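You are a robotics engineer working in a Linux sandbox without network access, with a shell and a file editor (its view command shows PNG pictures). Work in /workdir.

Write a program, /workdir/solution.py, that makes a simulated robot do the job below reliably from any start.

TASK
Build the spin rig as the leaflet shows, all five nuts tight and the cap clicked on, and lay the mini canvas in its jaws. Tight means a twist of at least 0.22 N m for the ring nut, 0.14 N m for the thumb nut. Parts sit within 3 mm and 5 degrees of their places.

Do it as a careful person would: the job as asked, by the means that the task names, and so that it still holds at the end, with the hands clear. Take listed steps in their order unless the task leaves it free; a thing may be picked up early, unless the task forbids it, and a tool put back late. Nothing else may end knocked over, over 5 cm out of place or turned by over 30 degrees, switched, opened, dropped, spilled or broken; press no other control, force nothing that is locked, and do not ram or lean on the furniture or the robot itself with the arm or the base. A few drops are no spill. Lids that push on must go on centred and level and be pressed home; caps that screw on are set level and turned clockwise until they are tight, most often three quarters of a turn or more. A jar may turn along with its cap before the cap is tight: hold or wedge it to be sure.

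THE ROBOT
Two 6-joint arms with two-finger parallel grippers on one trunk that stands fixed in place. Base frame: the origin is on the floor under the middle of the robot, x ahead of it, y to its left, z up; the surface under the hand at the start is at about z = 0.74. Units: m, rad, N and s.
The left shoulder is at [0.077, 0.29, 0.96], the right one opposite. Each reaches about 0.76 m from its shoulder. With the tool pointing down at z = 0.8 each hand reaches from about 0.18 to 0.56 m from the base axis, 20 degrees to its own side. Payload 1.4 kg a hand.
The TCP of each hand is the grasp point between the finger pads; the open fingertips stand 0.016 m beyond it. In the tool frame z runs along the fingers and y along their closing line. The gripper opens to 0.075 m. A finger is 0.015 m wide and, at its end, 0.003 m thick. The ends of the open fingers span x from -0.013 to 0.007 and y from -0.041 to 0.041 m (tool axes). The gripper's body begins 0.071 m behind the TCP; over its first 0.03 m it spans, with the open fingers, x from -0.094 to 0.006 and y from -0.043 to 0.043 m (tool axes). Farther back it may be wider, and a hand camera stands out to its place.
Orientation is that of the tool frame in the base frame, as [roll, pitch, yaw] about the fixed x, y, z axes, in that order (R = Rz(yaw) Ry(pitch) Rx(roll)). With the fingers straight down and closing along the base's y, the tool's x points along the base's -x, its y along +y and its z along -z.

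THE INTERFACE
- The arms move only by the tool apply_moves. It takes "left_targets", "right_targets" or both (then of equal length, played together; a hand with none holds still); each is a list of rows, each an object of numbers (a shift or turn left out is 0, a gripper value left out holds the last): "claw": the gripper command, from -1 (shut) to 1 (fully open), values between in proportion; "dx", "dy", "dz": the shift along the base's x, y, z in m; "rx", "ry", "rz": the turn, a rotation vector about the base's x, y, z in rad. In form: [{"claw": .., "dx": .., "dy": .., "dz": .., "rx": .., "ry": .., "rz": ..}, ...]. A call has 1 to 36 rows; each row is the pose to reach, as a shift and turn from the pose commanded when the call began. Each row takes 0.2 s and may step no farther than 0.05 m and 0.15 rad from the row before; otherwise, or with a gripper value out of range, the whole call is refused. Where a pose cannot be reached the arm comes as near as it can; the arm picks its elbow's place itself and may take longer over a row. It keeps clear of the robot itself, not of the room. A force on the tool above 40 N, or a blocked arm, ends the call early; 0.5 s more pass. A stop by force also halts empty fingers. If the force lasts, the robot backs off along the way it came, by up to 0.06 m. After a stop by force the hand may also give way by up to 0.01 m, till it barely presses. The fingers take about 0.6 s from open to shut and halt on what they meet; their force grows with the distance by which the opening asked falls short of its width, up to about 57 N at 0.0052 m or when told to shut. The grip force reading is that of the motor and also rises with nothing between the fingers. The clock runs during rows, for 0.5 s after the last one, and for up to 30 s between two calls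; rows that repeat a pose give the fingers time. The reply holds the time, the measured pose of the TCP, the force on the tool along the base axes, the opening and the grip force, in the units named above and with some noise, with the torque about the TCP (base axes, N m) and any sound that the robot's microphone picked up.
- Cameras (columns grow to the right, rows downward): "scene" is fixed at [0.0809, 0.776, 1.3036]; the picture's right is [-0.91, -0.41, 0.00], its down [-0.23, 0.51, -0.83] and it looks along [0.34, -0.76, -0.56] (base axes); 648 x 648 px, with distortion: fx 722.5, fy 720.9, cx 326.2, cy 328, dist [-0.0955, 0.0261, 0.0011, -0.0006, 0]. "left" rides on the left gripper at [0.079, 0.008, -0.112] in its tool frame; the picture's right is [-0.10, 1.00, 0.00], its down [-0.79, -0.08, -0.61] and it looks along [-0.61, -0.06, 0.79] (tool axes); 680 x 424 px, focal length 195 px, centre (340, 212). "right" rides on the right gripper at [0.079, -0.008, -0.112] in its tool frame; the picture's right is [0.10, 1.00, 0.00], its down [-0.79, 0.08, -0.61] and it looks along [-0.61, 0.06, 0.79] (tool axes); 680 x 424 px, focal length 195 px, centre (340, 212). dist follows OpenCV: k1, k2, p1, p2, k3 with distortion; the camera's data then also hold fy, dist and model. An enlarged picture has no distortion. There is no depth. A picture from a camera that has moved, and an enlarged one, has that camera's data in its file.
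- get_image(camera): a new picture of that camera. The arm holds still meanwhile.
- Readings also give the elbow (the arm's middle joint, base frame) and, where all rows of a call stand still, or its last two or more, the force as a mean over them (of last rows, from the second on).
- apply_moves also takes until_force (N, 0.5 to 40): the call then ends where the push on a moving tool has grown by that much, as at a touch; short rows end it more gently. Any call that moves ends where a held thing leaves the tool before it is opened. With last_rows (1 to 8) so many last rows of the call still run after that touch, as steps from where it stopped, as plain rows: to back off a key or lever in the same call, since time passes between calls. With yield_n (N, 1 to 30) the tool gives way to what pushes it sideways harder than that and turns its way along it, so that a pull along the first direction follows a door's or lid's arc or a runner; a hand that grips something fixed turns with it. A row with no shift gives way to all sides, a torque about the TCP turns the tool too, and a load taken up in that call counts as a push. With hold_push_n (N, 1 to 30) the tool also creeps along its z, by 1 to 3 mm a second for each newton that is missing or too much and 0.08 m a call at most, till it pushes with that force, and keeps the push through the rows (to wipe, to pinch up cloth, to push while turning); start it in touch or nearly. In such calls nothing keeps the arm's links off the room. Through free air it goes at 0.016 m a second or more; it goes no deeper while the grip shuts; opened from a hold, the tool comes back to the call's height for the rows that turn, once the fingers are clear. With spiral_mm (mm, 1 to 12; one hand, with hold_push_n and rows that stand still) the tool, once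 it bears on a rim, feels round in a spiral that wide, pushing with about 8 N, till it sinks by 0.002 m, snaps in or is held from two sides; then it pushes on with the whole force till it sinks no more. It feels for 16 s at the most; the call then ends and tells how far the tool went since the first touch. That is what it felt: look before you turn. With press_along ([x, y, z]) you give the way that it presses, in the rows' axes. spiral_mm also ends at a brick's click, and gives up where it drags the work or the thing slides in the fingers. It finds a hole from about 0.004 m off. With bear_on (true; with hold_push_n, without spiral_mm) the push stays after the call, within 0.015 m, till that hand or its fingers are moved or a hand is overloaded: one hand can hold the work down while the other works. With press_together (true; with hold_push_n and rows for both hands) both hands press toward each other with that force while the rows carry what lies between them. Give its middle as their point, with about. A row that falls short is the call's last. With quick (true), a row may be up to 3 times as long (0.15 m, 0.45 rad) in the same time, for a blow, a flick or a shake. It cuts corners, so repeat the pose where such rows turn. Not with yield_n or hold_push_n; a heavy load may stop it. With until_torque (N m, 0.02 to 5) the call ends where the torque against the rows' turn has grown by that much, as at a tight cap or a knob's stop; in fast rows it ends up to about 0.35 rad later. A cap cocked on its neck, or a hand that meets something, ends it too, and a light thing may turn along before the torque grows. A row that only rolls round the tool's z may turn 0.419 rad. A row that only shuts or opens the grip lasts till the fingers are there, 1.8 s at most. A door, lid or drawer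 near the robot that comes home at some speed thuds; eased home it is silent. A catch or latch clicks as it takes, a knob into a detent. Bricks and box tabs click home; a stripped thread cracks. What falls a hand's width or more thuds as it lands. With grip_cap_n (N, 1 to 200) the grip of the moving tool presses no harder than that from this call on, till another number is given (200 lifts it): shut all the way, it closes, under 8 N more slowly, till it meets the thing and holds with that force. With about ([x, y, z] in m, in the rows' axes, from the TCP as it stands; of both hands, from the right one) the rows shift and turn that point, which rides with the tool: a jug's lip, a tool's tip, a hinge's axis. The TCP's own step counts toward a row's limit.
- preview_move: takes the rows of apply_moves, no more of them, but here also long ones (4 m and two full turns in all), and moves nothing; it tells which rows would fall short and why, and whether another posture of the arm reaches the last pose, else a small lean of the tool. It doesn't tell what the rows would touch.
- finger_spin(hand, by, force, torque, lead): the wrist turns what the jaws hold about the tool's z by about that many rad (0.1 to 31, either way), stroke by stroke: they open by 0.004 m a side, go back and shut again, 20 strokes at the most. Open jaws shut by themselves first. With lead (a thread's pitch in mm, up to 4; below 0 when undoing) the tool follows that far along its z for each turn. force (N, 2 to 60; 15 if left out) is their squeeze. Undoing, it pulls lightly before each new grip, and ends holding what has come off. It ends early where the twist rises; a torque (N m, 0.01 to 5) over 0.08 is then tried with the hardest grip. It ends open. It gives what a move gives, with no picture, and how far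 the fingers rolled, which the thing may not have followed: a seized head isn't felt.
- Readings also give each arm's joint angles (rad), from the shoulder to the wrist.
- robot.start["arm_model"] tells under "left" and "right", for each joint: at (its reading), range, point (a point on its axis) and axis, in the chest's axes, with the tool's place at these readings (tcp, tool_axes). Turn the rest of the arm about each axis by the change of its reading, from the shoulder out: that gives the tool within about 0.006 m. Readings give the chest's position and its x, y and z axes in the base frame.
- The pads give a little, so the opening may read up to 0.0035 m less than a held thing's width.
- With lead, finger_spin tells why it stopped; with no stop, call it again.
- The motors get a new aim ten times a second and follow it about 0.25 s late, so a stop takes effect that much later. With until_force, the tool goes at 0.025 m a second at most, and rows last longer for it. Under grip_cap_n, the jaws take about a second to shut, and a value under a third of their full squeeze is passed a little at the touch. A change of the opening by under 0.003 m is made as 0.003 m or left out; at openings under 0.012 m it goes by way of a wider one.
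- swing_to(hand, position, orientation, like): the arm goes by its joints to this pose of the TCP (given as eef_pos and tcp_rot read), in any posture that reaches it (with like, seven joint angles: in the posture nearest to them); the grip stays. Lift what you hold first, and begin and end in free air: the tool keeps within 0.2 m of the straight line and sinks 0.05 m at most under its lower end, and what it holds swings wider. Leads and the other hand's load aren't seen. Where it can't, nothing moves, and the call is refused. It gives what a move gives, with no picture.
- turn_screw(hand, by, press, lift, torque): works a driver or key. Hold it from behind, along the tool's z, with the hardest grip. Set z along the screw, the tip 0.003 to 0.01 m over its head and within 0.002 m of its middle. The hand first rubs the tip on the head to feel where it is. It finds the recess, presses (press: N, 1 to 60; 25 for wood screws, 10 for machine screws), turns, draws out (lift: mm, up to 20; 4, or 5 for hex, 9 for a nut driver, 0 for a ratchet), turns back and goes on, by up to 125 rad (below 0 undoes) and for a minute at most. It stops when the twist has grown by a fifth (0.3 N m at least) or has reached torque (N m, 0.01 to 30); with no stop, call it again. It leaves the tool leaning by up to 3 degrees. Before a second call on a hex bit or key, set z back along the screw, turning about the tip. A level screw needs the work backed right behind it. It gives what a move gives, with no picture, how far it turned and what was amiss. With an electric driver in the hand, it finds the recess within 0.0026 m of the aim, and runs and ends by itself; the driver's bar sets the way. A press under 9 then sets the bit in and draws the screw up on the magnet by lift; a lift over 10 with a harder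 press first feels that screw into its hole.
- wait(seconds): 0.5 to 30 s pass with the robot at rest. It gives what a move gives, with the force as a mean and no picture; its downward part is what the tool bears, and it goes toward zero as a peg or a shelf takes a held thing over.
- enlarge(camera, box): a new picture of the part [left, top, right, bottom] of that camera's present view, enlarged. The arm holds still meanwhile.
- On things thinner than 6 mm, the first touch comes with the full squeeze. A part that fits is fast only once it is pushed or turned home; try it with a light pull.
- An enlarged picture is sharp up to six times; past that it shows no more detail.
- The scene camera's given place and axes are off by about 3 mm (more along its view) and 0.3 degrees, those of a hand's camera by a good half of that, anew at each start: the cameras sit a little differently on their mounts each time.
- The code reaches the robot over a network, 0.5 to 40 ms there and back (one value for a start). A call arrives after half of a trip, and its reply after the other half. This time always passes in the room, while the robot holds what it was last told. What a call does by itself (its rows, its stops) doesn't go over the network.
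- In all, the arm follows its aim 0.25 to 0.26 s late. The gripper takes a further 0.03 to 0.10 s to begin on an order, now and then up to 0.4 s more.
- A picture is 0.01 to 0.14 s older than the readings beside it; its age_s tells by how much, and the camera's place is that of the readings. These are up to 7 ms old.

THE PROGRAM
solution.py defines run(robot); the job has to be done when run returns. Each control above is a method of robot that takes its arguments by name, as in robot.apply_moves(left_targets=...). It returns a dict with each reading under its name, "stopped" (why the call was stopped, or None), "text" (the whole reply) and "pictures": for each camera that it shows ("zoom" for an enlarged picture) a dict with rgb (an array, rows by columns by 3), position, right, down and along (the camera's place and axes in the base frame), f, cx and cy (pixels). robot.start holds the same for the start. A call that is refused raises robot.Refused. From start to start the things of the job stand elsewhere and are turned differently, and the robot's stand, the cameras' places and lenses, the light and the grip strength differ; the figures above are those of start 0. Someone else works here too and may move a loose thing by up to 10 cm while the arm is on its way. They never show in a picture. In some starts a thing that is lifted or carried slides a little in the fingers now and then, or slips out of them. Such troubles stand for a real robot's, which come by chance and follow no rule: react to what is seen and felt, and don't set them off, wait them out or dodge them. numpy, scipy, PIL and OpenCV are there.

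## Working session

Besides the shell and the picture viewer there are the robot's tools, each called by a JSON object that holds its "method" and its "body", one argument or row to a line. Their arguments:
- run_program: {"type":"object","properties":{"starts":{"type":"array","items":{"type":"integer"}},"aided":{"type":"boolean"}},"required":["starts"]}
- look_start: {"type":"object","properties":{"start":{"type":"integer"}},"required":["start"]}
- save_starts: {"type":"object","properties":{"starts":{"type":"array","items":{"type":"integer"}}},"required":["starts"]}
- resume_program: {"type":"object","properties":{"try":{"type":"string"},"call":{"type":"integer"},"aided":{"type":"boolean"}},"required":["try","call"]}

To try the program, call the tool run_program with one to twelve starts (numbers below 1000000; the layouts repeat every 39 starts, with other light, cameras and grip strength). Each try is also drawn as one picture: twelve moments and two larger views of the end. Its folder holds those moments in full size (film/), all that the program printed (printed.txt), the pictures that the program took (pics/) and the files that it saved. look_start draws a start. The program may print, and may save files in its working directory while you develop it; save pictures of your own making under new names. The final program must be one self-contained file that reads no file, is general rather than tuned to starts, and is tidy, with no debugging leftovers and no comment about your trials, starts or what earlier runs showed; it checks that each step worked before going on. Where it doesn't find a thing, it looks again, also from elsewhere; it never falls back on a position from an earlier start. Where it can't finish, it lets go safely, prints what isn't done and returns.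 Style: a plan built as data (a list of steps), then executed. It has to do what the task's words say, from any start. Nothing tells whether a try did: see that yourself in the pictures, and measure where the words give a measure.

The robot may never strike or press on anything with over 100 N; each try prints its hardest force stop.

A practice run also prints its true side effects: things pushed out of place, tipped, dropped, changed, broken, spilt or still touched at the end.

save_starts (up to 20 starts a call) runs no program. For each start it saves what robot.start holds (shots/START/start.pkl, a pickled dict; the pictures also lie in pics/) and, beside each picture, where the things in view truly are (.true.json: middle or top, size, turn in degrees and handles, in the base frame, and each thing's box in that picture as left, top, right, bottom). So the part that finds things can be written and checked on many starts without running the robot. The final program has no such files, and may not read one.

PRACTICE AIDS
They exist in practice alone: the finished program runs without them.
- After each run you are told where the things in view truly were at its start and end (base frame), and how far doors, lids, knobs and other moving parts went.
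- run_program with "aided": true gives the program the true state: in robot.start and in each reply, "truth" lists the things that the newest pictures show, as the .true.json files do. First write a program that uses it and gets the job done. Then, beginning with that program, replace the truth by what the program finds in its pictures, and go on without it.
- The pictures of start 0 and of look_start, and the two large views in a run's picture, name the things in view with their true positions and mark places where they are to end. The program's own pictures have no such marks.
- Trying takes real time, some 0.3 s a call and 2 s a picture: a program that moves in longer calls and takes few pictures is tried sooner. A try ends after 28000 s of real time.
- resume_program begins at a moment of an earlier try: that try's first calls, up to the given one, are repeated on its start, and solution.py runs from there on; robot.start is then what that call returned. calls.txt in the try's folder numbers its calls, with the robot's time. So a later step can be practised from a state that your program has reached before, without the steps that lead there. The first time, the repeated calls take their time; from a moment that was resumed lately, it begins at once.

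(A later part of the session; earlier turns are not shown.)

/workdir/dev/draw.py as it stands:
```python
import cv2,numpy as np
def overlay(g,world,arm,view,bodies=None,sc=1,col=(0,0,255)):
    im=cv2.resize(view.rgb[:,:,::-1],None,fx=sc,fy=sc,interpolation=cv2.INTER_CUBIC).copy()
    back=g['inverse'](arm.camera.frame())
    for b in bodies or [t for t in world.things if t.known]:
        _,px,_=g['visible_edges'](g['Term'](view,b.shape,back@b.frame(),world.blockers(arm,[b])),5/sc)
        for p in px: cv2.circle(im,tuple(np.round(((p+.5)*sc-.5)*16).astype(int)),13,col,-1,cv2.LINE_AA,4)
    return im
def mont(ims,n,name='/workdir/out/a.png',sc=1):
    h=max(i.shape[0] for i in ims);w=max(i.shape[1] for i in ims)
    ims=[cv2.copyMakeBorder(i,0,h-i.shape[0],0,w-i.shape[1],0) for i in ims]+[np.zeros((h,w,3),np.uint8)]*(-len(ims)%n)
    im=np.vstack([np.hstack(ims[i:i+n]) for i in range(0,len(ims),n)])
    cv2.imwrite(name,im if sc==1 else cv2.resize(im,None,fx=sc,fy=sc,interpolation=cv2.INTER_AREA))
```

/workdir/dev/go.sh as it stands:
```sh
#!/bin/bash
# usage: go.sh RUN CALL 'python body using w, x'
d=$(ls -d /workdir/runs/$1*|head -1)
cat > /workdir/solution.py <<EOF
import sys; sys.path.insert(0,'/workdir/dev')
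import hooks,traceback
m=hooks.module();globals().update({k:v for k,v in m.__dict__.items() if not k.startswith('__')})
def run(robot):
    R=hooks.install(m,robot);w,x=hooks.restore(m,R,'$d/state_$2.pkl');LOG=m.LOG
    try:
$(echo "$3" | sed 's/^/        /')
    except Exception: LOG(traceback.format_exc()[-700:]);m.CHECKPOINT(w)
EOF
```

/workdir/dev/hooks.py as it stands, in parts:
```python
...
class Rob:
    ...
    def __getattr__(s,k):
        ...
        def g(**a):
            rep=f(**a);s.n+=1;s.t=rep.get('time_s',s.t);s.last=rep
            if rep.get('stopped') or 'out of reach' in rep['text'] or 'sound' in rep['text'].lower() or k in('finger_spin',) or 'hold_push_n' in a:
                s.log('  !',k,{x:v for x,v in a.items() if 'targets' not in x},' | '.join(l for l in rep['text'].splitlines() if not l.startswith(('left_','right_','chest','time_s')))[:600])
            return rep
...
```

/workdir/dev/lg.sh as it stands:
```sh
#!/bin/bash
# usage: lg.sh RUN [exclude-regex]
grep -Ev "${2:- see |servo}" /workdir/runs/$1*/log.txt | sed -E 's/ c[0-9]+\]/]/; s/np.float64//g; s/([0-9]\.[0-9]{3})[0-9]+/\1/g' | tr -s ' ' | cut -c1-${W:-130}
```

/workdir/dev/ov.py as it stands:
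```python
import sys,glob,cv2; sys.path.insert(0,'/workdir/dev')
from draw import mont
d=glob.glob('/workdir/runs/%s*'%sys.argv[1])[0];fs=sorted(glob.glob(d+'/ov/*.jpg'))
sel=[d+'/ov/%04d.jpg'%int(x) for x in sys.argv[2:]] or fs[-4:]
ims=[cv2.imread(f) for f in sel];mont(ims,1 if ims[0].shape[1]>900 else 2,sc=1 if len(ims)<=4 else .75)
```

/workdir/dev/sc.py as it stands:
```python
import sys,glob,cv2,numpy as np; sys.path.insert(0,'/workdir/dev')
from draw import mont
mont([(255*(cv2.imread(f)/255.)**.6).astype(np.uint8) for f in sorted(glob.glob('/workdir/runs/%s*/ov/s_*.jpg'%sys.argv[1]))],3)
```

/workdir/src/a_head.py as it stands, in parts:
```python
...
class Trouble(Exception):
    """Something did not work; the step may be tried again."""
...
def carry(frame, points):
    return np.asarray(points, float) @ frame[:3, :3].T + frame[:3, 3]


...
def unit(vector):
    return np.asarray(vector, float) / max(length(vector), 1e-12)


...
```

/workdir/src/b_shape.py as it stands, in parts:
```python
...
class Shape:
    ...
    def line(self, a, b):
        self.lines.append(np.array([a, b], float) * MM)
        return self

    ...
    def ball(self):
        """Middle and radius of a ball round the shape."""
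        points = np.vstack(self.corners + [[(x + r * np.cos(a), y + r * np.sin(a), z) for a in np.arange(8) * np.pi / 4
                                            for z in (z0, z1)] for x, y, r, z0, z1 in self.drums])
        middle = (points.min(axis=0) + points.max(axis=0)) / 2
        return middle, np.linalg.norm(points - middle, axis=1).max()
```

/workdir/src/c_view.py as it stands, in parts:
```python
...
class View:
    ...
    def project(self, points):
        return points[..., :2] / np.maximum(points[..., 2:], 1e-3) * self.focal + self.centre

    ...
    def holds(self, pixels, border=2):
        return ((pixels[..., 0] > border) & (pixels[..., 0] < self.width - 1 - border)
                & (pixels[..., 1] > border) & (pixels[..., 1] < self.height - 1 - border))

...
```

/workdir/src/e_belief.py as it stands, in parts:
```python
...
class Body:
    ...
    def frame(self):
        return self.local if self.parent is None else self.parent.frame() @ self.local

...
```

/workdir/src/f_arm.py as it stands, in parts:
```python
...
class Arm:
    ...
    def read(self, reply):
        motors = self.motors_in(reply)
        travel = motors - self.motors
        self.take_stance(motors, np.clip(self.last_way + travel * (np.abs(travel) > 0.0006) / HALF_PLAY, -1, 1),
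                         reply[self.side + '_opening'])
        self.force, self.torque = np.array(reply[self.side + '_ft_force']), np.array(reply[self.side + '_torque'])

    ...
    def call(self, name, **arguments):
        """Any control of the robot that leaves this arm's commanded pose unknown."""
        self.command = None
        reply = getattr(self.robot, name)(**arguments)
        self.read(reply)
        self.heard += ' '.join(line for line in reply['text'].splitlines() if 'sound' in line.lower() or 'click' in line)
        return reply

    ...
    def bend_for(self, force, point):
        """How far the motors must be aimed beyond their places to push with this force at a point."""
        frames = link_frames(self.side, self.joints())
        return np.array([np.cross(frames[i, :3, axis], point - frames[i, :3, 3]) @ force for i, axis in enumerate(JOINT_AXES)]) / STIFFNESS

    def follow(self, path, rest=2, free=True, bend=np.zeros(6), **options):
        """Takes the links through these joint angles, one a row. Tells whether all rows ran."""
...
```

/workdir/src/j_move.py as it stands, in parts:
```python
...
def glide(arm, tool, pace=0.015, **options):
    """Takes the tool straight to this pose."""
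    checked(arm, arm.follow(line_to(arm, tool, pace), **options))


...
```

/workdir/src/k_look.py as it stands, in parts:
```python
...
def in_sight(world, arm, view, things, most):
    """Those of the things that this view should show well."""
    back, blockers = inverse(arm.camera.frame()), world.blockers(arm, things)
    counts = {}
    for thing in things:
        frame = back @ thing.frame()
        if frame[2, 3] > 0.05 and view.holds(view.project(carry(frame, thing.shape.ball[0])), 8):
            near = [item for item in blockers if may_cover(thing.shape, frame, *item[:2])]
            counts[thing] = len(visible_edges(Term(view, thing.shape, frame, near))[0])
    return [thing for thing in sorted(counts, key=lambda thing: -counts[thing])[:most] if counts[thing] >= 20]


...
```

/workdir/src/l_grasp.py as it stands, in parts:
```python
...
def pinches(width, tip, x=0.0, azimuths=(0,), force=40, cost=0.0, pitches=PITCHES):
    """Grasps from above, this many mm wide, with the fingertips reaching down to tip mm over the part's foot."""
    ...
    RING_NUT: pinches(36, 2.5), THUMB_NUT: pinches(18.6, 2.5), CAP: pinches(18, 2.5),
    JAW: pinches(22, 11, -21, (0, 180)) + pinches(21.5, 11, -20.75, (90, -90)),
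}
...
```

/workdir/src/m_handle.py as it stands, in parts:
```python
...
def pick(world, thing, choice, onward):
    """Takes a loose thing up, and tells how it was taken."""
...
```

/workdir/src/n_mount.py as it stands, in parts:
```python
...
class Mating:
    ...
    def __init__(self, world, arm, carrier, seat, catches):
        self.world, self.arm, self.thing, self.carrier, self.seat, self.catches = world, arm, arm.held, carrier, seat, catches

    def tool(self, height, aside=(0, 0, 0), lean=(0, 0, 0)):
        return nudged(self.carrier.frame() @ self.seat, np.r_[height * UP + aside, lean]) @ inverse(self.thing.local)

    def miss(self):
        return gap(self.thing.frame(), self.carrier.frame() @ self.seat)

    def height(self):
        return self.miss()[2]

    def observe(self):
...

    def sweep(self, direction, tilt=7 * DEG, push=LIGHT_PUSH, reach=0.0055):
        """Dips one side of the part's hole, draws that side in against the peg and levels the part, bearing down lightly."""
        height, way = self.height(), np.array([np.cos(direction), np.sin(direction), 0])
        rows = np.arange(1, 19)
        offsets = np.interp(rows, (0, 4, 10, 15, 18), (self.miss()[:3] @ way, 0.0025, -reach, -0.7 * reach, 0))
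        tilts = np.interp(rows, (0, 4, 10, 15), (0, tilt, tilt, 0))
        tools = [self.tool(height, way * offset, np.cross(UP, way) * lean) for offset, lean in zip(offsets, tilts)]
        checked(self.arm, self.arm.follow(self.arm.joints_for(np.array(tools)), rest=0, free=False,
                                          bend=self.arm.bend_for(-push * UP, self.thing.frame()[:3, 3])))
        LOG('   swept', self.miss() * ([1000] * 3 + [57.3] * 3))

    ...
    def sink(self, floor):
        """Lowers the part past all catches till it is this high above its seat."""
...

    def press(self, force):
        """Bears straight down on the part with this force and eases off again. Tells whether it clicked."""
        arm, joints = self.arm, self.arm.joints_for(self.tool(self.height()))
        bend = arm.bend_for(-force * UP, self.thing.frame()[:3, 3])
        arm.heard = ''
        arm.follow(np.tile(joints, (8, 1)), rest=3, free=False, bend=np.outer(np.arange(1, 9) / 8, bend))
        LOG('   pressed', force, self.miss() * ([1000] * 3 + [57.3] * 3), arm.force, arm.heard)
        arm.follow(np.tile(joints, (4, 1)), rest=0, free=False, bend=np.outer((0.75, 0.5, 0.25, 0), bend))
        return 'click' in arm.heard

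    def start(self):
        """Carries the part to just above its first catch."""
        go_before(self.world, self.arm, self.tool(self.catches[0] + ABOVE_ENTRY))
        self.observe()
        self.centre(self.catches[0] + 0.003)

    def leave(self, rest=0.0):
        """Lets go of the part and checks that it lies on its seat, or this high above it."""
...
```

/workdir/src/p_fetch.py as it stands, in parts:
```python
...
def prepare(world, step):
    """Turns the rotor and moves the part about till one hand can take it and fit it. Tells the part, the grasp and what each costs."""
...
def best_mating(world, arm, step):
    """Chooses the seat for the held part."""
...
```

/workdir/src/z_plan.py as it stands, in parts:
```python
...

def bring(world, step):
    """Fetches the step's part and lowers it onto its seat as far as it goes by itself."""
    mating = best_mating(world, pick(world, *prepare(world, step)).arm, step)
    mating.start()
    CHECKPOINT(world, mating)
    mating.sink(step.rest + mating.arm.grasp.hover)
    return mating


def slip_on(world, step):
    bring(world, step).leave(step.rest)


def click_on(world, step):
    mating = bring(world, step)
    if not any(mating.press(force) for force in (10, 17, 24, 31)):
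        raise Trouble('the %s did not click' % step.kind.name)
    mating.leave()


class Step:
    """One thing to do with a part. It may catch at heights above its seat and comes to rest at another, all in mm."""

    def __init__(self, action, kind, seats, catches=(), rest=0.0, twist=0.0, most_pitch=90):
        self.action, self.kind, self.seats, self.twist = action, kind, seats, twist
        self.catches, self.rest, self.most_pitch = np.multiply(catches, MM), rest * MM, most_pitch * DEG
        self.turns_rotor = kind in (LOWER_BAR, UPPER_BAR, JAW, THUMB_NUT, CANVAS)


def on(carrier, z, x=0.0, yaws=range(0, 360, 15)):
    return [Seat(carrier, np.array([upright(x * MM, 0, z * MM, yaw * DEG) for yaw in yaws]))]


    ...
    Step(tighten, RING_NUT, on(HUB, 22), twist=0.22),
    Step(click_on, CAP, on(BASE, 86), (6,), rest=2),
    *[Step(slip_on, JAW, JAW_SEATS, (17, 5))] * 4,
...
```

{"method": "resume_program", "body": {
  "try": "043_start0",
  "call": 572,
  "aided": true
}}

```text
start 0: the program ran to its end; ended at 847 s after 30 calls; force stops 0; side effects: none; picture: runs/044_start0/film.png
truly, at the start (base frame, m): round rig base middle [0.348, 0.043, 0.786], turned -86.0 degrees; bearing washer middle [0.2, -0.21, 0.754], turned 88.0 degrees; bearing washer middle [0.182, -0.314, 0.754], turned 91.0 degrees; ball cage middle [0.198, -0.262, 0.755], turned 88.0 degrees; splash sleeve middle [0.475, -0.167, 0.757], turned -113.0 degrees; bronze bush middle [0.322, -0.219, 0.759], turned -28.0 degrees; rig hub middle [0.364, -0.298, 0.76], turned -64.0 degrees; lower cross bar middle [0.298, 0.187, 0.753], turned -5.0 degrees; upper cross bar middle [0.357, 0.268, 0.753], turned 5.0 degrees; wide clamp washer middle [0.194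, -0.368, 0.754], turned 88.0 degrees; canvas jaw middle [0.354, -0.099, 0.76], turned -158.0 degrees; canvas jaw middle [0.198, -0.091, 0.76], turned -177.0 degrees; canvas jaw middle [0.498, -0.043, 0.76], turned -104.0 degrees; canvas jaw middle [0.327, -0.42, 0.76], turned 8.0 degrees; mini canvas middle [0.57, 0.267, 0.795], turned -110.0 degrees; ring nut middle [0.478, -0.4, 0.746], turned 48.0 degrees
truly, at the end (base frame, m): round rig base middle [0.348, 0.043, 0.786], turned -86.0 degrees; splash sleeve middle [0.348, 0.044, 0.768], turned -53.0 degrees; rig hub middle [0.349, 0.044, 0.806], turned 76.0 degrees; lower cross bar middle [0.348, 0.043, 0.807], turned -103.0 degrees; upper cross bar middle [0.348, 0.043, 0.807], turned -14.0 degrees; wide clamp washer middle [0.349, 0.043, 0.806], turned 92.0 degrees; canvas jaw middle [0.354, -0.099, 0.76], turned -158.0 degrees; canvas jaw middle [0.198, -0.091, 0.76], turned -177.0 degrees; canvas jaw middle [0.498, -0.043, 0.76], turned -104.0 degrees; canvas jaw middle [0.327, -0.42, 0.76], turned 8.0 degrees; mini canvas middle [0.57, 0.267, 0.795], turned -110.0 degrees; ring nut middle [0.349, 0.044, 0.814], turned 149.0 degrees; spindle cap middle [0.348, 0.043, 0.833], turned 112.0 degrees; thumb nut middle [0.278, 0.369, 0.745], turned 96.0 degrees; thumb nut middle [0.335, 0.341, 0.745], turned -101.0 degrees; thumb nut middle [0.478, 0.393, 0.745], turned -116.0 degrees
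```

```bash
cd /workdir && W=330 dev/lg.sh 044 ' see '; python dev/sc.py 044
```

```text
[575 816s] servo [ 0.5 -0.2 -2.3] tilt 0.0
[577 817s] servo [-0.1 -0.9 -1. ] tilt 0.0
[581 822s] 5 [-0.7 0.1 1.6 0. 0. 0. ] [-1.5 -1. 11.2] TRUE spindle cap [348. 43. 832.] yaw 115.0 tilt 7 ["right joints allow a turn about the tool's z of: [1.92, -2.269]"] ['stopped', 'text', 'time_s', 'chest position', 'chest axes', 'truth', 'pictures']
[583 826s] 10 [-1.2 -0.7 0.8 0. 0. 0. ] [ 0.5 1. 14.5] TRUE spindle cap [348. 43. 832.] yaw 113.0 tilt 9 ["right joints allow a turn about the tool's z of: [1.92, -2.269]"] ['stopped', 'text', 'time_s', 'chest position', 'chest axes', 'truth', 'pictures']
[587 830s] 15 [-1.6 -1.7 -0.5 0. 0. 0. ] [-0.9 -0.7 20. ] TRUE spindle cap [348. 43. 832.] yaw 113.0 tilt 9 ["right joints allow a turn about the tool's z of: [1.92, -2.269]"] ['stopped', 'text', 'time_s', 'chest position', 'chest axes', 'truth', 'pictures']
[589 834s] 20 [-3.6 -4.1 -2.7 0. 0. 0. ] [-0.6 0.9 24. ] TRUE spindle cap [348. 43. 832.] yaw 113.0 tilt 9 ["right joints allow a turn about the tool's z of: [1.92, -2.269]"] ['stopped', 'text', 'time_s', 'chest position', 'chest axes', 'truth', 'pictures']
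[593 838s] 25 [-6. -4.6 -7.6 0. 0. 0. ] [-2.1 -2.3 26.3] TRUE spindle cap [348. 43. 832.] yaw 113.0 tilt 9 ["right joints allow a turn about the tool's z of: [1.92, -2.269]"] ['stopped', 'text', 'time_s', 'chest position', 'chest axes', 'truth', 'pictures']
[595 842s] 30 [-6.5 -5.3 -8.3 0. 0. 0. ] [-0.1 0. 31.5] TRUE spindle cap [348. 43. 832.] yaw 113.0 tilt 9 ["right joints allow a turn about the tool's z of: [1.92, -2.269]"] ['stopped', 'text', 'time_s', 'chest position', 'chest axes', 'truth', 'pictures']
[602 847s] SAVED 602
```

View /workdir/out/a.png

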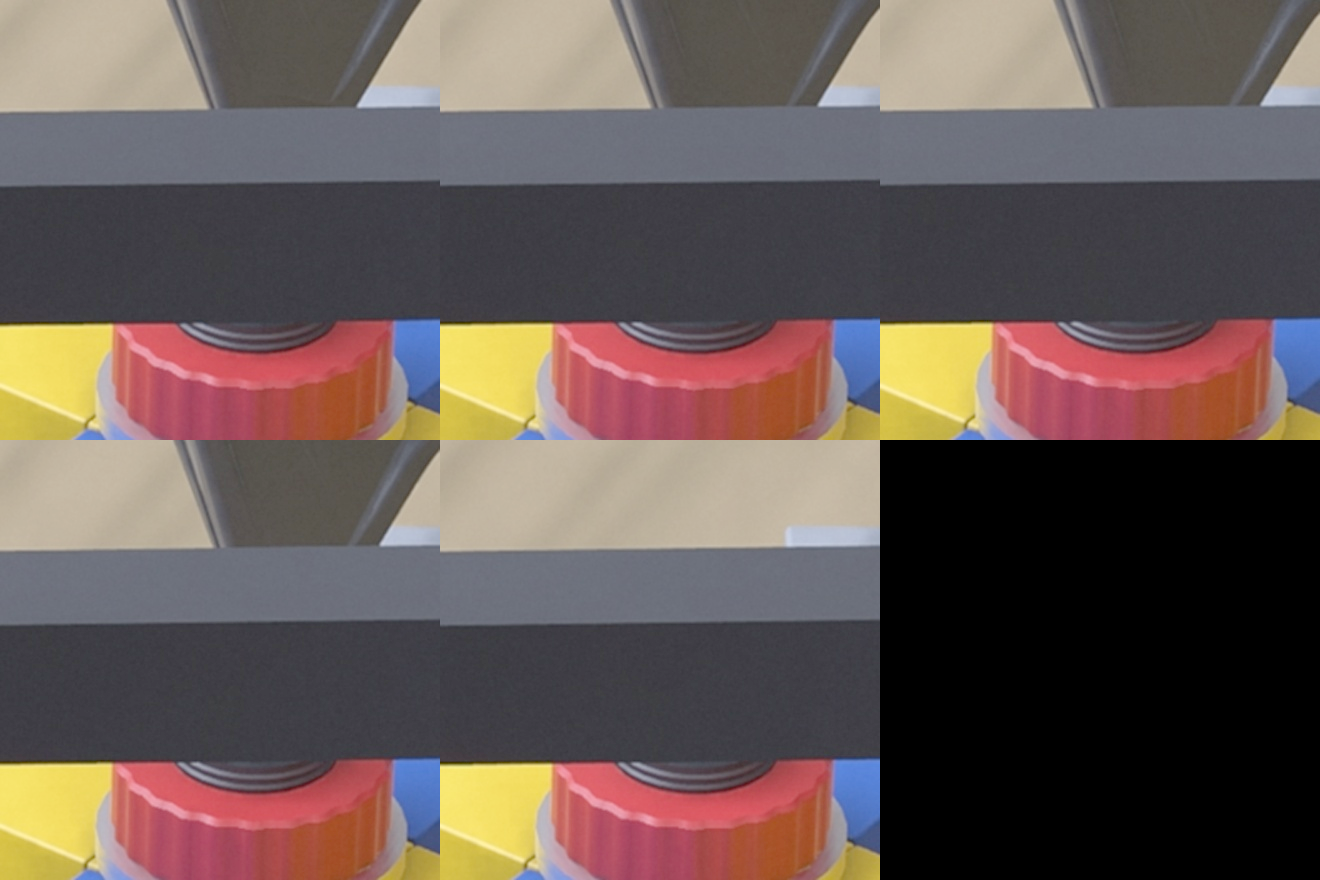

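```bash
cd /workdir && ls runs/043*/pics | head -30; python - <<'E'
import cv2,numpy as np,sys
sys.path.insert(0,'dev')
from draw import mont
d='runs/043_start0/ov/'
g=lambda im:(255*(im/255.)**.6).astype(np.uint8)
ims=[g(cv2.imread(d+f)) for f in ('s_0.jpg','s_1.jpg','s_4.jpg')]
for f in ('0556.jpg','0567.jpg','0572.jpg'):
    im=cv2.imread(d+f);h,w=im.shape[:2];ims.append(g(cv2.resize(im[h//2-80:h//2+80,w//2-80:w//2+80],(440,440),interpolation=cv2.INTER_CUBIC)))
mont(ims,3)
E
```

```text
601_zoom.json
601_zoom.png
605_scene.json
605_scene.png
606_zoom.json
606_zoom.png
608_right.json
608_right.png
609_zoom.json
609_zoom.png
611_zoom.json
611_zoom.png
612_scene.json
612_scene.png
613_zoom.json
613_zoom.png
615_zoom.json
615_zoom.png
616_scene.json
616_scene.png
617_zoom.json
617_zoom.png
619_zoom.json
619_zoom.png
620_scene.json
620_scene.png
621_zoom.json
621_zoom.png
624_zoom.json
624_zoom.png
```

View /workdir/out/a.png

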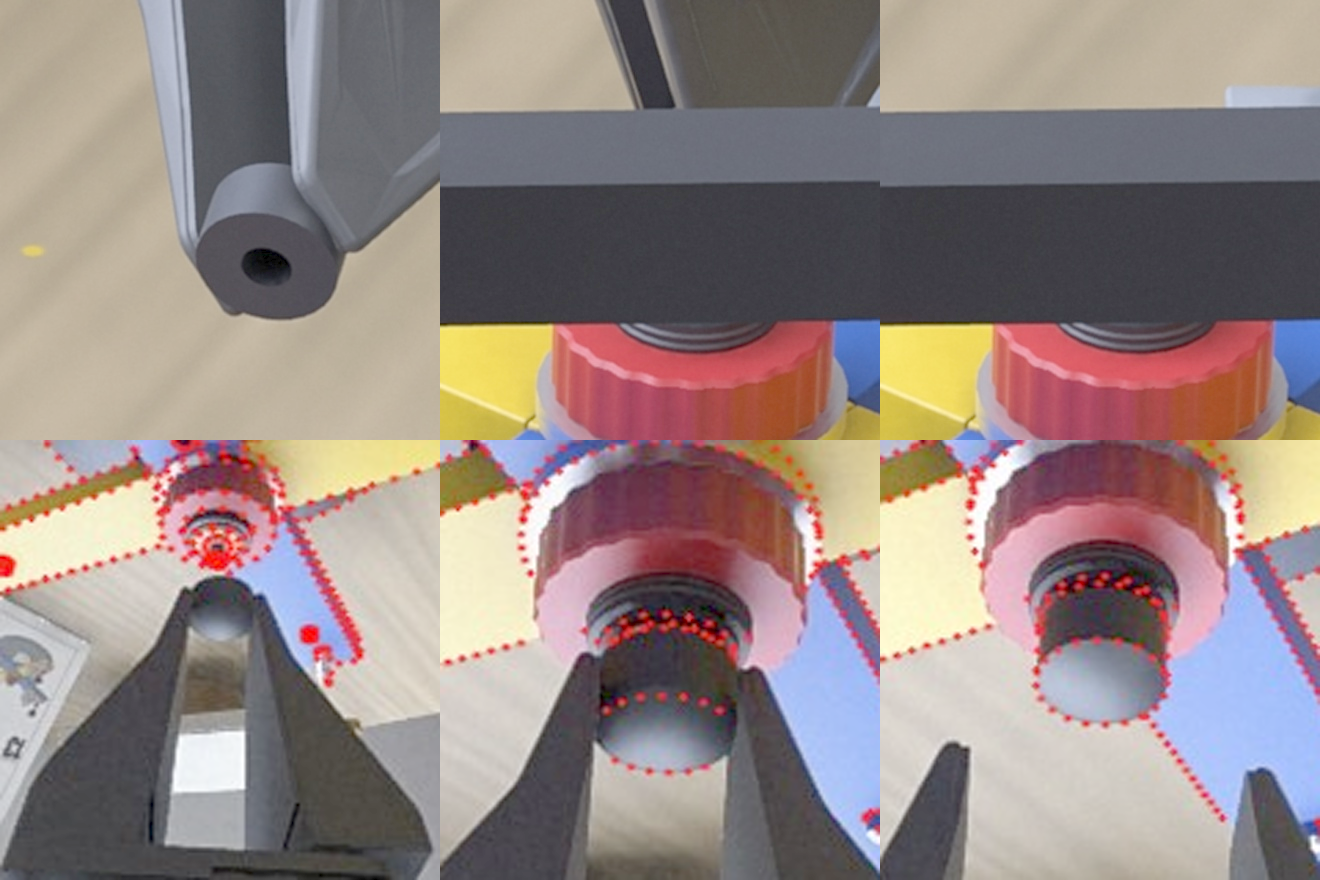

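```bash
cd /workdir && python - <<'E'
import re
p='src/n_mount.py';s=open(p).read()
s=s.replace("""world, arm, arm.held, carrier, seat, catches
""","""world, arm, arm.held, carrier, seat, catches
        self.misjudged = 0.0
""")
s=s.replace("np.r_[height * UP + aside, lean])","np.r_[(height + self.misjudged) * UP + aside, lean])")
s=s.replace("        return self.miss()[2]\n","        return self.miss()[2] - self.misjudged\n")
s=s.replace("""    def sweep(self""","""    def feel_height(self):
        \"\"\"Sets the part on the peg beside its hole, to learn how far its height is misjudged.\"\"\"
        aside = 0.005 * unit(self.arm.frame()[:3, 1] * (1, 1, 0))
        glide(self.arm, self.tool(self.catches[0] + 0.004, aside), 0.004)
        glide(self.arm, self.tool(self.catches[0] - 0.004, aside), 0.003, free=False)
        self.misjudged = float(np.clip(self.height() - self.catches[0], -0.003, 0.003))
        LOG('   felt', self.miss() * ([1000] * 3 + [57.3] * 3))

    def sweep(self""")
open(p,'w').write(s)
E
dev/go.sh 042 550 '
mt=x;a=mt.arm;cap=mt.thing;mt.misjudged=0
mt.feel_height();mt.sink(0.002);LOG(hooks.truth(R,"cap"));m.CHECKPOINT(w,mt)
for f in (6,12,18,24,30):
    c=mt.press(f);LOG(hooks.truth(R,"cap"))
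    if c: break
mt.leave();LOG(hooks.truth(R,"cap"));m.CHECKPOINT(w)
'
```

```text
(no output)
```

{"method": "resume_program", "body": {
  "try": "042_start0",
  "call": 550,
  "aided": true
}}

```text
start 0: the program ran to its end; ended at 823 s after 20 calls; force stops 0; side effects: none; picture: runs/045_start0/film.png
truly, at the start (base frame, m): round rig base middle [0.348, 0.043, 0.786], turned -86.0 degrees; bearing washer middle [0.2, -0.21, 0.754], turned 88.0 degrees; bearing washer middle [0.182, -0.314, 0.754], turned 91.0 degrees; ball cage middle [0.198, -0.262, 0.755], turned 88.0 degrees; splash sleeve middle [0.475, -0.167, 0.757], turned -113.0 degrees; bronze bush middle [0.322, -0.219, 0.759], turned -28.0 degrees; rig hub middle [0.364, -0.298, 0.76], turned -64.0 degrees; lower cross bar middle [0.298, 0.187, 0.753], turned -5.0 degrees; upper cross bar middle [0.357, 0.268, 0.753], turned 5.0 degrees; wide clamp washer middle [0.194, -0.368, 0.754], turned 88.0 degrees; canvas jaw middle [0.354, -0.099, 0.76], turned -158.0 degrees; canvas jaw middle [0.198, -0.091, 0.76], turned -177.0 degrees; canvas jaw middle [0.498, -0.043, 0.76], turned -104.0 degrees; canvas jaw middle [0.327, -0.42, 0.76], turned 8.0 degrees; mini canvas middle [0.57, 0.267, 0.795], turned -110.0 degrees; ring nut middle [0.478, -0.4, 0.746], turned 48.0 degrees
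truly, at the end (base frame, m): round rig base middle [0.348, 0.043, 0.786], turned -86.0 degrees; splash sleeve middle [0.348, 0.044, 0.768], turned -53.0 degrees; rig hub middle [0.348, 0.043, 0.806], turned 76.0 degrees; lower cross bar middle [0.348, 0.043, 0.807], turned -103.0 degrees; upper cross bar middle [0.348, 0.043, 0.807], turned -14.0 degrees; wide clamp washer middle [0.348, 0.043, 0.806], turned 92.0 degrees; canvas jaw middle [0.354, -0.099, 0.76], turned -158.0 degrees; canvas jaw middle [0.198, -0.091, 0.76], turned -177.0 degrees; canvas jaw middle [0.498, -0.043, 0.76], turned -104.0 degrees; canvas jaw middle [0.327, -0.42, 0.76], turned 8.0 degrees; mini canvas middle [0.57, 0.267, 0.795], turned -110.0 degrees; ring nut middle [0.348, 0.043, 0.814], turned 149.0 degrees; spindle cap middle [0.348, 0.043, 0.832], turned 114.0 degrees; thumb nut middle [0.278, 0.369, 0.745], turned 96.0 degrees; thumb nut middle [0.335, 0.341, 0.745], turned -101.0 degrees; thumb nut middle [0.478, 0.393, 0.745], turned -116.0 degrees
```

```bash
cd /workdir && W=230 dev/lg.sh 045 ' see '
```

```text
[552 790s] felt [-4. 3. 4.4 -0.2 0. 0. ]
[553 792s] sank 1.4 [-2.2 3. 4.2 0.3 0.3 0.4]
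[554 792s] miss [-2.6 4. 4.7 0.5 0.3 0.5]
[555 796s] swept [-1.2 2.3 4.5 0. -0. -0.1]
[556 798s] sank 1.4 [ 0.6 2. 0.2 -0.1 0. -0.2]
[557 799s] sank 0.0 [ 0.7 1.8 0.5 0.2 -0.2 -0.1]
[557 799s] TRUE spindle cap [348. 43. 833.] yaw 112.0 tilt 5
[557 799s] SAVED 557
[558 802s] pressed 6 [-0.3 0.7 -0.7 0.1 -0.2 -0. ] [4.8 5.8 3.3] 
[559 803s] TRUE spindle cap [348. 43. 835.] yaw 112.0 tilt 5
[560 806s] pressed 12 [-1. -0.8 -2. -0.1 0. 0.1] [3.4 3.9 8.1] 
[561 807s] TRUE spindle cap [347. 42. 836.] yaw 112.0 tilt 5
[562 810s] pressed 18 [-1.3 -1.2 -4.1 -1. 0.9 0.2] [-1.8 -1.7 14.7] 
[563 811s] TRUE spindle cap [348. 43. 832.] yaw 113.0 tilt 1
[564 814s] pressed 24 [-3.3 -3.2 -7.6 -1.6 1.3 0.3] [ 0.1 -0.3 23.1] 
[565 815s] TRUE spindle cap [348. 43. 832.] yaw 113.0 tilt 1
[566 818s] pressed 30 [-4.5 -3.9 -7.8 -0.7 0.6 0.1] [ 0. 2.9 22.5] 
[567 820s] TRUE spindle cap [348. 43. 832.] yaw 114.0 tilt 0
[570 822s] SITS cap True [-0.1 -0.3 -0.2 0.1 -0.1 0. ]
[570 822s] TRUE spindle cap [348. 43. 832.] yaw 114.0 tilt 0
[570 822s] SAVED 570
```

```bash
cd /workdir && tail -12 runs/045*/calls.txt | cut -c1-200; dev/go.sh 045 557 '
mt=x;a=mt.arm;cap=mt.thing
call=Arm.call
def c2(s,n,**k):
    r=call(s,n,**k);LOG([l for l in r["text"].splitlines() if not l.startswith(("left_","right_","chest","time_s"))],[k for k in r if not k.startswith(("left_","right_","chest"))],hooks.truth(R,"cap"));return r
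Arm.call=c2
mt.press(18)
glide(a,mt.tool(mt.height()+0.008),0.003,free=False);LOG(mt.height(),a.force)
glide(a,mt.tool(0),0.003,free=False)
mt.leave();LOG(hooks.truth(R,"cap"));m.CHECKPOINT(w)
'
```

```text
559 803.1 s apply_moves
560 805.8 s apply_moves
561 807.1 s apply_moves
562 809.9 s apply_moves
563 811.2 s apply_moves
564 813.9 s apply_moves
565 815.4 s apply_moves
566 818.2 s apply_moves
567 819.7 s apply_moves
568 820.6 s apply_moves
569 822.5 s apply_moves
570 822.5 s enlarge
```

{"method": "resume_program", "body": {
  "try": "045_start0",
  "call": 557,
  "aided": true
}}

```text
start 0: the program ran to its end; ended at 809 s after 7 calls; force stops 0; side effects: none; picture: runs/046_start0/film.png
truly, at the start (base frame, m): round rig base middle [0.348, 0.043, 0.786], turned -86.0 degrees; bearing washer middle [0.2, -0.21, 0.754], turned 88.0 degrees; bearing washer middle [0.182, -0.314, 0.754], turned 91.0 degrees; ball cage middle [0.198, -0.262, 0.755], turned 88.0 degrees; splash sleeve middle [0.475, -0.167, 0.757], turned -113.0 degrees; bronze bush middle [0.322, -0.219, 0.759], turned -28.0 degrees; rig hub middle [0.364, -0.298, 0.76], turned -64.0 degrees; lower cross bar middle [0.298, 0.187, 0.753], turned -5.0 degrees; upper cross bar middle [0.357, 0.268, 0.753], turned 5.0 degrees; wide clamp washer middle [0.194, -0.368, 0.754], turned 88.0 degrees; canvas jaw middle [0.354, -0.099, 0.76], turned -158.0 degrees; canvas jaw middle [0.198, -0.091, 0.76], turned -177.0 degrees; canvas jaw middle [0.498, -0.043, 0.76], turned -104.0 degrees; canvas jaw middle [0.327, -0.42, 0.76], turned 8.0 degrees; mini canvas middle [0.57, 0.267, 0.795], turned -110.0 degrees; ring nut middle [0.478, -0.4, 0.746], turned 48.0 degrees
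truly, at the end (base frame, m): round rig base middle [0.348, 0.043, 0.786], turned -86.0 degrees; splash sleeve middle [0.348, 0.044, 0.768], turned -53.0 degrees; rig hub middle [0.348, 0.043, 0.806], turned 76.0 degrees; lower cross bar middle [0.348, 0.043, 0.807], turned -103.0 degrees; upper cross bar middle [0.348, 0.043, 0.807], turned -14.0 degrees; wide clamp washer middle [0.348, 0.043, 0.806], turned 92.0 degrees; canvas jaw middle [0.354, -0.099, 0.76], turned -158.0 degrees; canvas jaw middle [0.198, -0.091, 0.76], turned -177.0 degrees; canvas jaw middle [0.498, -0.043, 0.76], turned -104.0 degrees; canvas jaw middle [0.327, -0.42, 0.76], turned 8.0 degrees; mini canvas middle [0.57, 0.267, 0.795], turned -110.0 degrees; ring nut middle [0.348, 0.043, 0.814], turned 149.0 degrees; spindle cap middle [0.348, 0.043, 0.832], turned 113.0 degrees; thumb nut middle [0.278, 0.369, 0.745], turned 96.0 degrees; thumb nut middle [0.335, 0.341, 0.745], turned -101.0 degrees; thumb nut middle [0.478, 0.393, 0.745], turned -116.0 degrees
```

```bash
cd /workdir && W=300 dev/lg.sh 046 ' see '
```

```text
[558 802s] ["right joints allow a turn about the tool's z of: [1.92, -2.269]", 'heard: snap'] ['stopped', 'text', 'time_s', "right joints allow a turn about the tool's z of", 'heard', 'truth', 'pictures'] TRUE spindle cap [348. 43. 832.] yaw 113.0 tilt 2
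[558 802s] pressed 18 [-2.1 -1.1 -3.8 -0.2 0.2 0.1] [ 2.4 4.7 13.4] 
[559 803s] ["right joints allow a turn about the tool's z of: [1.92, -2.269]"] ['stopped', 'text', 'time_s', "right joints allow a turn about the tool's z of", 'truth', 'pictures'] TRUE spindle cap [348. 43. 832.] yaw 113.0 tilt 1
[560 805s] ["right joints allow a turn about the tool's z of: [1.92, -2.269]"] ['stopped', 'text', 'time_s', "right joints allow a turn about the tool's z of", 'truth', 'pictures'] TRUE spindle cap [348. 43. 832.] yaw 112.0 tilt 1
[560 805s] 0.000 [ -0.7 0.3 -10.6]
[561 806s] ["right joints allow a turn about the tool's z of: [1.92, -2.269]"] ['stopped', 'text', 'time_s', "right joints allow a turn about the tool's z of", 'truth', 'pictures'] TRUE spindle cap [348. 43. 832.] yaw 114.0 tilt 0
[562 807s] ["right joints allow a turn about the tool's z of: [1.92, -2.269]"] ['stopped', 'text', 'time_s', "right joints allow a turn about the tool's z of", 'truth', 'pictures'] TRUE spindle cap [348. 43. 832.] yaw 113.0 tilt 0
[563 809s] ["right joints allow a turn about the tool's z of: [1.92, -2.269]"] ['stopped', 'text', 'time_s', "right joints allow a turn about the tool's z of", 'truth', 'pictures'] TRUE spindle cap [348. 43. 832.] yaw 113.0 tilt 0
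[564 809s] SITS cap True [-0.2 -0.3 -0.2 0.1 -0.1 -0. ]
[564 809s] TRUE spindle cap [348. 43. 832.] yaw 113.0 tilt 0
[564 809s] SAVED 564
```

```bash
cd /workdir && python - <<'E'
p='src/n_mount.py';s=open(p).read()
a=s.index("    def press(self");b=s.index("    def start(self")
s=s[:a]+'''    def press(self):
        """Bears down on the part harder and harder till it snaps home, and eases off again. Tells whether it snapped."""
        arm, joints = self.arm, self.arm.joints()
        bend, arm.heard = arm.bend_for(-UP, self.thing.frame()[:3, 3]), ''
        for force in range(6, 37, 6):
            done = arm.follow(np.tile(arm.joints(), (3, 1)), free=False, bend=np.outer(force - np.array([4, 2, 0]), bend))
            LOG('   pressed', force, self.miss() * ([1000] * 3 + [57.3] * 3), arm.force, arm.heard)
            if 'snap' in arm.heard or not done:
                break
        arm.follow(np.tile(joints, (3, 1)), rest=0, free=False, bend=np.outer((0.6, 0.3, 0), force * bend))
        return 'snap' in arm.heard

'''+s[b:]
open(p,'w').write(s)
p='src/f_arm.py';s=open(p).read()
s=s.replace("""' '.join(line for line in reply['text'].splitlines() if 'sound' in line.lower() or 'click' in line)""","str(reply.get('heard', ''))")
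open(p,'w').write(s)
p='dev/hooks.py';s=open(p).read()
s=s.replace("'sound' in rep['text'].lower()","'heard' in rep").replace("""('left_','right_','chest','time_s')""","""('left_','right_','chest','time_s','left joints','right joints')""")
open(p,'w').write(s)
p='src/z_plan.py';s=open(p).read()
a=s.index("def bring");b=s.index("class Step")
s=s[:a]+'''def bring(world, step):
    """Fetches the step's part and holds it over its seat."""
    mating = best_mating(world, pick(world, *prepare(world, step)).arm, step)
    mating.start()
    CHECKPOINT(world, mating)
    return mating


def slip_on(world, step):
    mating = bring(world, step)
    mating.sink(step.rest + mating.arm.grasp.hover)
    mating.leave(step.rest)


def click_on(world, step):
    mating = bring(world, step)
    mating.feel_height()
    mating.sink(step.rest)
    if not mating.press():
        raise Trouble('the %s did not click' % step.kind.name)
    mating.leave()


'''+s[b:]
s=s.replace("Step(click_on, CAP, on(BASE, 86), (6,), rest=2)","Step(click_on, CAP, on(BASE, 86.5), (5.5,), rest=1.5)")
open(p,'w').write(s)
E
dev/go.sh 046 564 '
for s in PLAN[12:16]:
    s.action(w,s);LOG(hooks.truth(R,"jaw","hub"));m.CHECKPOINT(w)
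'
```

```text
(no output)
```

{"method": "resume_program", "body": {
  "try": "046_start0",
  "call": 564,
  "aided": true
}}

```text
start 0: the program ran to its end; ended at 872 s after 52 calls; force stops 0; side effects: spin jaw3 is still touched; picture: runs/047_start0/film.png
truly, at the start (base frame, m): round rig base middle [0.348, 0.043, 0.786], turned -86.0 degrees; bearing washer middle [0.2, -0.21, 0.754], turned 88.0 degrees; bearing washer middle [0.182, -0.314, 0.754], turned 91.0 degrees; ball cage middle [0.198, -0.262, 0.755], turned 88.0 degrees; splash sleeve middle [0.475, -0.167, 0.757], turned -113.0 degrees; bronze bush middle [0.322, -0.219, 0.759], turned -28.0 degrees; rig hub middle [0.364, -0.298, 0.76], turned -64.0 degrees; lower cross bar middle [0.298, 0.187, 0.753], turned -5.0 degrees; upper cross bar middle [0.357, 0.268, 0.753], turned 5.0 degrees; wide clamp washer middle [0.194, -0.368, 0.754], turned 88.0 degrees; canvas jaw middle [0.354, -0.099, 0.76], turned -158.0 degrees; canvas jaw middle [0.198, -0.091, 0.76], turned -177.0 degrees; canvas jaw middle [0.498, -0.043, 0.76], turned -104.0 degrees; canvas jaw middle [0.327, -0.42, 0.76], turned 8.0 degrees; mini canvas middle [0.57, 0.267, 0.795], turned -110.0 degrees; ring nut middle [0.478, -0.4, 0.746], turned 48.0 degrees
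truly, at the end (base frame, m): round rig base middle [0.348, 0.043, 0.786], turned -86.0 degrees; splash sleeve middle [0.348, 0.044, 0.768], turned -53.0 degrees; rig hub middle [0.349, 0.044, 0.806], turned 75.0 degrees; lower cross bar middle [0.348, 0.043, 0.807], turned -103.0 degrees; upper cross bar middle [0.348, 0.043, 0.807], turned -15.0 degrees; wide clamp washer middle [0.349, 0.043, 0.806], turned 92.0 degrees; canvas jaw middle [0.328, -0.046, 0.824], turned -103.0 degrees; canvas jaw middle [0.198, -0.091, 0.76], turned -177.0 degrees; canvas jaw middle [0.498, -0.043, 0.76], turned -104.0 degrees; canvas jaw middle [0.258, 0.066, 0.853], turned 165.0 degrees; mini canvas middle [0.57, 0.267, 0.795], turned -110.0 degrees; ring nut middle [0.349, 0.044, 0.814], turned 149.0 degrees; spindle cap middle [0.348, 0.043, 0.832], turned 113.0 degrees; thumb nut middle [0.278, 0.369, 0.745], turned 96.0 degrees; thumb nut middle [0.173, 0.01, 0.745], turned -97.0 degrees; thumb nut middle [0.335, 0.341, 0.745], turned -101.0 degrees
```

```bash
cd /workdir && W=260 dev/lg.sh 047
```

```text
[564 0s] direct 0.570
[564 0s] approach jaw right cost 0.57 10
[576 822s] shut 21.1 of 22.0
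[578 824s] in hand [ 0.2 -0.1 -0.9 -0.2 -1.5 -0.2]
[578 824s] place cost 0.261
[581 830s] miss [ 1.5 1.1 30.9 -0.9 -0.2 0.1]
[583 832s] miss [ 1.2 1.4 19.5 -0.1 -0.5 -0. ]
[585 834s] miss [ 1.1 0.5 21.4 0.1 -0.2 0.1]
[585 834s] SAVED 585
[586 836s] sank 12.4 [ 0.2 0.4 12.3 0.1 0. -0.2]
[587 837s] sank 7.0 [ 1. 0.7 6.5 0.2 -0.1 -0.1]
[588 837s] miss [ 0.4 0.8 6.4 0.2 -0.1 -0.2]
[589 839s] sank 0.4 [0.4 0.7 1.1 0.1 0. 0.1]
[590 840s] sank -2.0 [-0.7 1. -0.1 -0. 0.1 -0.2]
[593 843s] SITS jaw True [ 0.4 -0.3 0. -0.1 0.1 0.3]
[593 843s] TRUE rig hub [349. 44. 806.] yaw 75.0 tilt 0; canvas jaw [328. -46. 824.] yaw -103.0 tilt 0; canvas jaw [198. -91. 760.] yaw -177.0 tilt 0; canvas jaw [498. -43. 760.] yaw -104.0 tilt 0; canvas jaw [ 327. -420. 760.] yaw 8.0 tilt 0
[593 843s] SAVED 593
[593 843s] direct 0.797
[593 843s] approach jaw right cost 0.80 0
[609 860s] shut 21.3 of 22.0
[611 862s] in hand [-0.6 -0.2 0. 0.4 -0.3 0.3]
[611 862s] place cost 0.357
[615 872s] miss [-1. -0.8 29. -0.5 0. -0.1]
[616 872s] miss [-0.9 -0.8 29.2 -0.5 -0. -0.2]
[616 872s] Traceback (most recent call last):
 File "solution.py", line 9, in run
 s.action(w,s);LOG(hooks.truth(R,"jaw","hub"));m.CHECKPOINT(w)
 ~~~~~~~~^^^^^
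 File "/workdir/src/z_plan.py", line 12, in slip_on
 mating = bring(world, step)
 File "/workdir/src/z_plan.py", line 6, in bring
 mating.start()
 ~~~~~~~~~~~~^^
 File "/workdir/src/n_mount.py", line 117, in start
 self.observe()
 ~~~~~~~~~~~~^^
 File "/workdir/src/n_mount.py", line 38, in observe
 raise Trouble('the %s or its seat is not to be seen' % self.thing.kind.name)
sol.Trouble: the jaw or its seat is not to be seen

[616 872s] SAVED 616
```

```bash
cd /workdir && grep ' see ' runs/047*/log.txt | tail -7; python dev/ov.py 047 588 611 615 616
```

```text
[604 857s c6]   see r jaw:0.94/264:0.4
[606 858s c6]   see r jaw:0.95/258:0.1
[608 859s c6]   see r jaw:0.94/259:0.6
[611 862s c6]   see r jaw:0.88/217:0.4
[614 872s c6]   see r bar:0.96/234:2.7 board:0.98/211:2.8 base:0.98/55:3.0 bar:0.97/62:2.8 hub:0.69/26:2.8 jaw:0.88/113:2.3 jaw:0.90/82:2.7 washer:0.96/28:2.7
[615 872s c7]   see r jaw:0.89/170:0.3
[616 872s c7]   see r jaw:0.90/170:0.3
```

View /workdir/out/a.png

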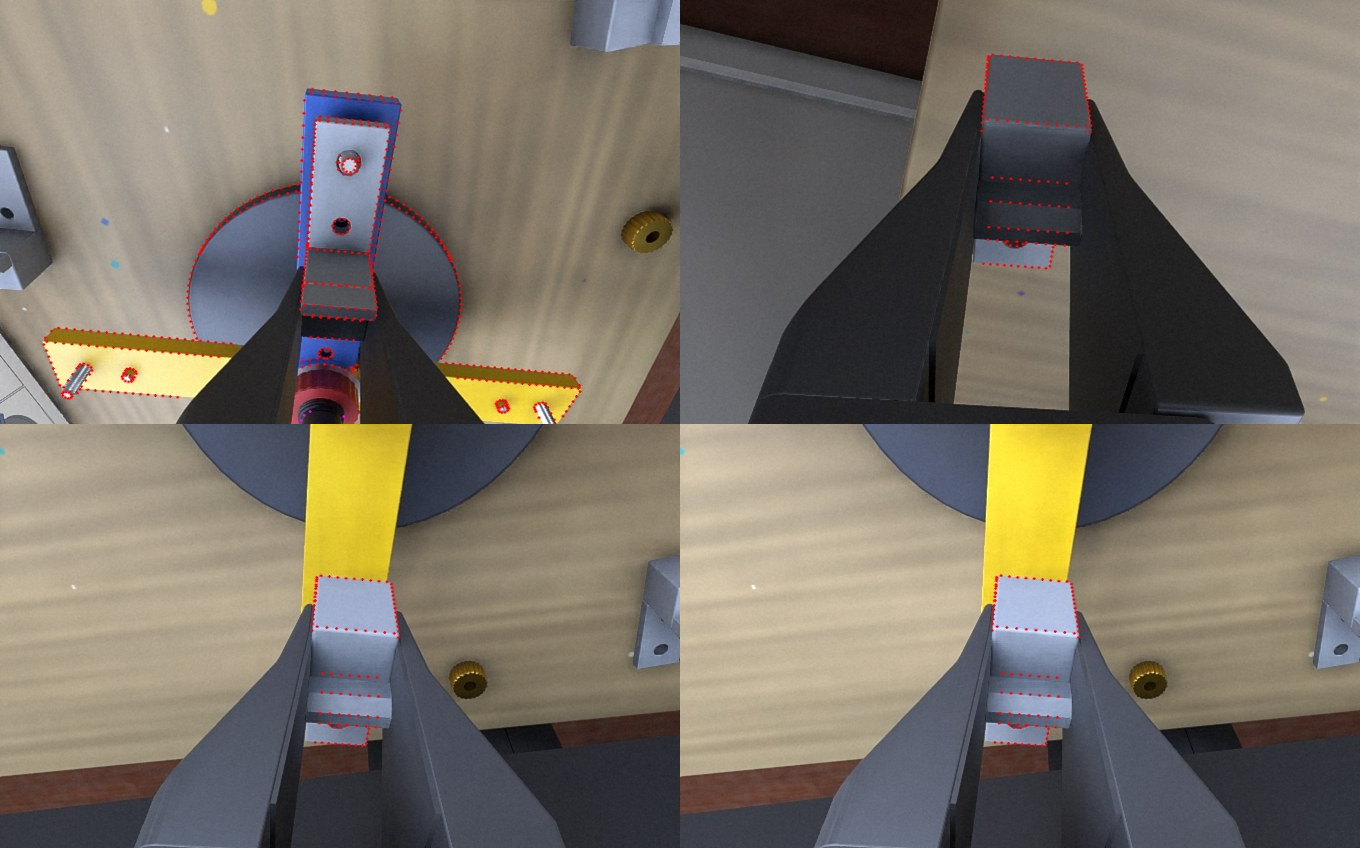

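```bash
cd /workdir && python - <<'E'
p='src/k_look.py';s=open(p).read()
s=s.replace("""        if frame[2, 3] > 0.05 and view.holds(view.project(carry(frame, thing.shape.ball[0])), 8):""","""        if thing.shape.ball[1] > 0.07 or frame[2, 3] > 0.05 and view.holds(view.project(carry(frame, thing.shape.ball[0])), 8):""")
open(p,'w').write(s)
p='src/l_grasp.py';s=open(p).read()
s=s.replace("JAW: pinches(22, 11, -21, (0, 180)) + pinches(21.5, 11, -20.75, (90, -90)),","JAW: pinches(22, 11, -21, [180]) + pinches(21.5, 11, -20.75, (90, -90), cost=0.4) + pinches(22, 11, -21, cost=1.5),")
open(p,'w').write(s)
E
dev/go.sh 047 616 '
s=PLAN[13];mt=best_mating(w,w.arms[1],s);mt.start();mt.sink(0);mt.leave();LOG(hooks.truth(R,"jaw","hub"));m.CHECKPOINT(w)
for s in PLAN[14:17]:
    s.action(w,s);LOG(hooks.truth(R,"jaw" if s.kind is JAW else "thumb","hub"));m.CHECKPOINT(w)
'
```

```text
(no output)
```

{"method": "resume_program", "body": {
  "try": "047_start0",
  "call": 616,
  "aided": true
}}

```text
start 0: the program ran to its end; ended at 957 s after 45 calls; force stops 0; side effects: none; picture: runs/048_start0/film.png
truly, at the start (base frame, m): round rig base middle [0.348, 0.043, 0.786], turned -86.0 degrees; bearing washer middle [0.2, -0.21, 0.754], turned 88.0 degrees; bearing washer middle [0.182, -0.314, 0.754], turned 91.0 degrees; ball cage middle [0.198, -0.262, 0.755], turned 88.0 degrees; splash sleeve middle [0.475, -0.167, 0.757], turned -113.0 degrees; bronze bush middle [0.322, -0.219, 0.759], turned -28.0 degrees; rig hub middle [0.364, -0.298, 0.76], turned -64.0 degrees; lower cross bar middle [0.298, 0.187, 0.753], turned -5.0 degrees; upper cross bar middle [0.357, 0.268, 0.753], turned 5.0 degrees; wide clamp washer middle [0.194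, -0.368, 0.754], turned 88.0 degrees; canvas jaw middle [0.354, -0.099, 0.76], turned -158.0 degrees; canvas jaw middle [0.198, -0.091, 0.76], turned -177.0 degrees; canvas jaw middle [0.498, -0.043, 0.76], turned -104.0 degrees; canvas jaw middle [0.327, -0.42, 0.76], turned 8.0 degrees; mini canvas middle [0.57, 0.267, 0.795], turned -110.0 degrees; ring nut middle [0.478, -0.4, 0.746], turned 48.0 degrees
truly, at the end (base frame, m): round rig base middle [0.348, 0.043, 0.786], turned -86.0 degrees; splash sleeve middle [0.348, 0.044, 0.768], turned -53.0 degrees; rig hub middle [0.349, 0.044, 0.806], turned 75.0 degrees; lower cross bar middle [0.348, 0.043, 0.807], turned -103.0 degrees; upper cross bar middle [0.348, 0.043, 0.807], turned -15.0 degrees; wide clamp washer middle [0.349, 0.043, 0.806], turned 92.0 degrees; canvas jaw middle [0.327, -0.046, 0.824], turned -103.0 degrees; canvas jaw middle [0.198, -0.091, 0.76], turned -177.0 degrees; canvas jaw middle [0.498, -0.043, 0.76], turned -104.0 degrees; canvas jaw middle [0.259, 0.067, 0.824], turned 165.0 degrees; mini canvas middle [0.57, 0.267, 0.795], turned -110.0 degrees; ring nut middle [0.349, 0.044, 0.814], turned 149.0 degrees; spindle cap middle [0.348, 0.043, 0.832], turned 113.0 degrees; thumb nut middle [0.278, 0.369, 0.745], turned 96.0 degrees; thumb nut middle [0.173, 0.01, 0.745], turned -97.0 degrees; thumb nut middle [0.335, 0.341, 0.745], turned -101.0 degrees
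```

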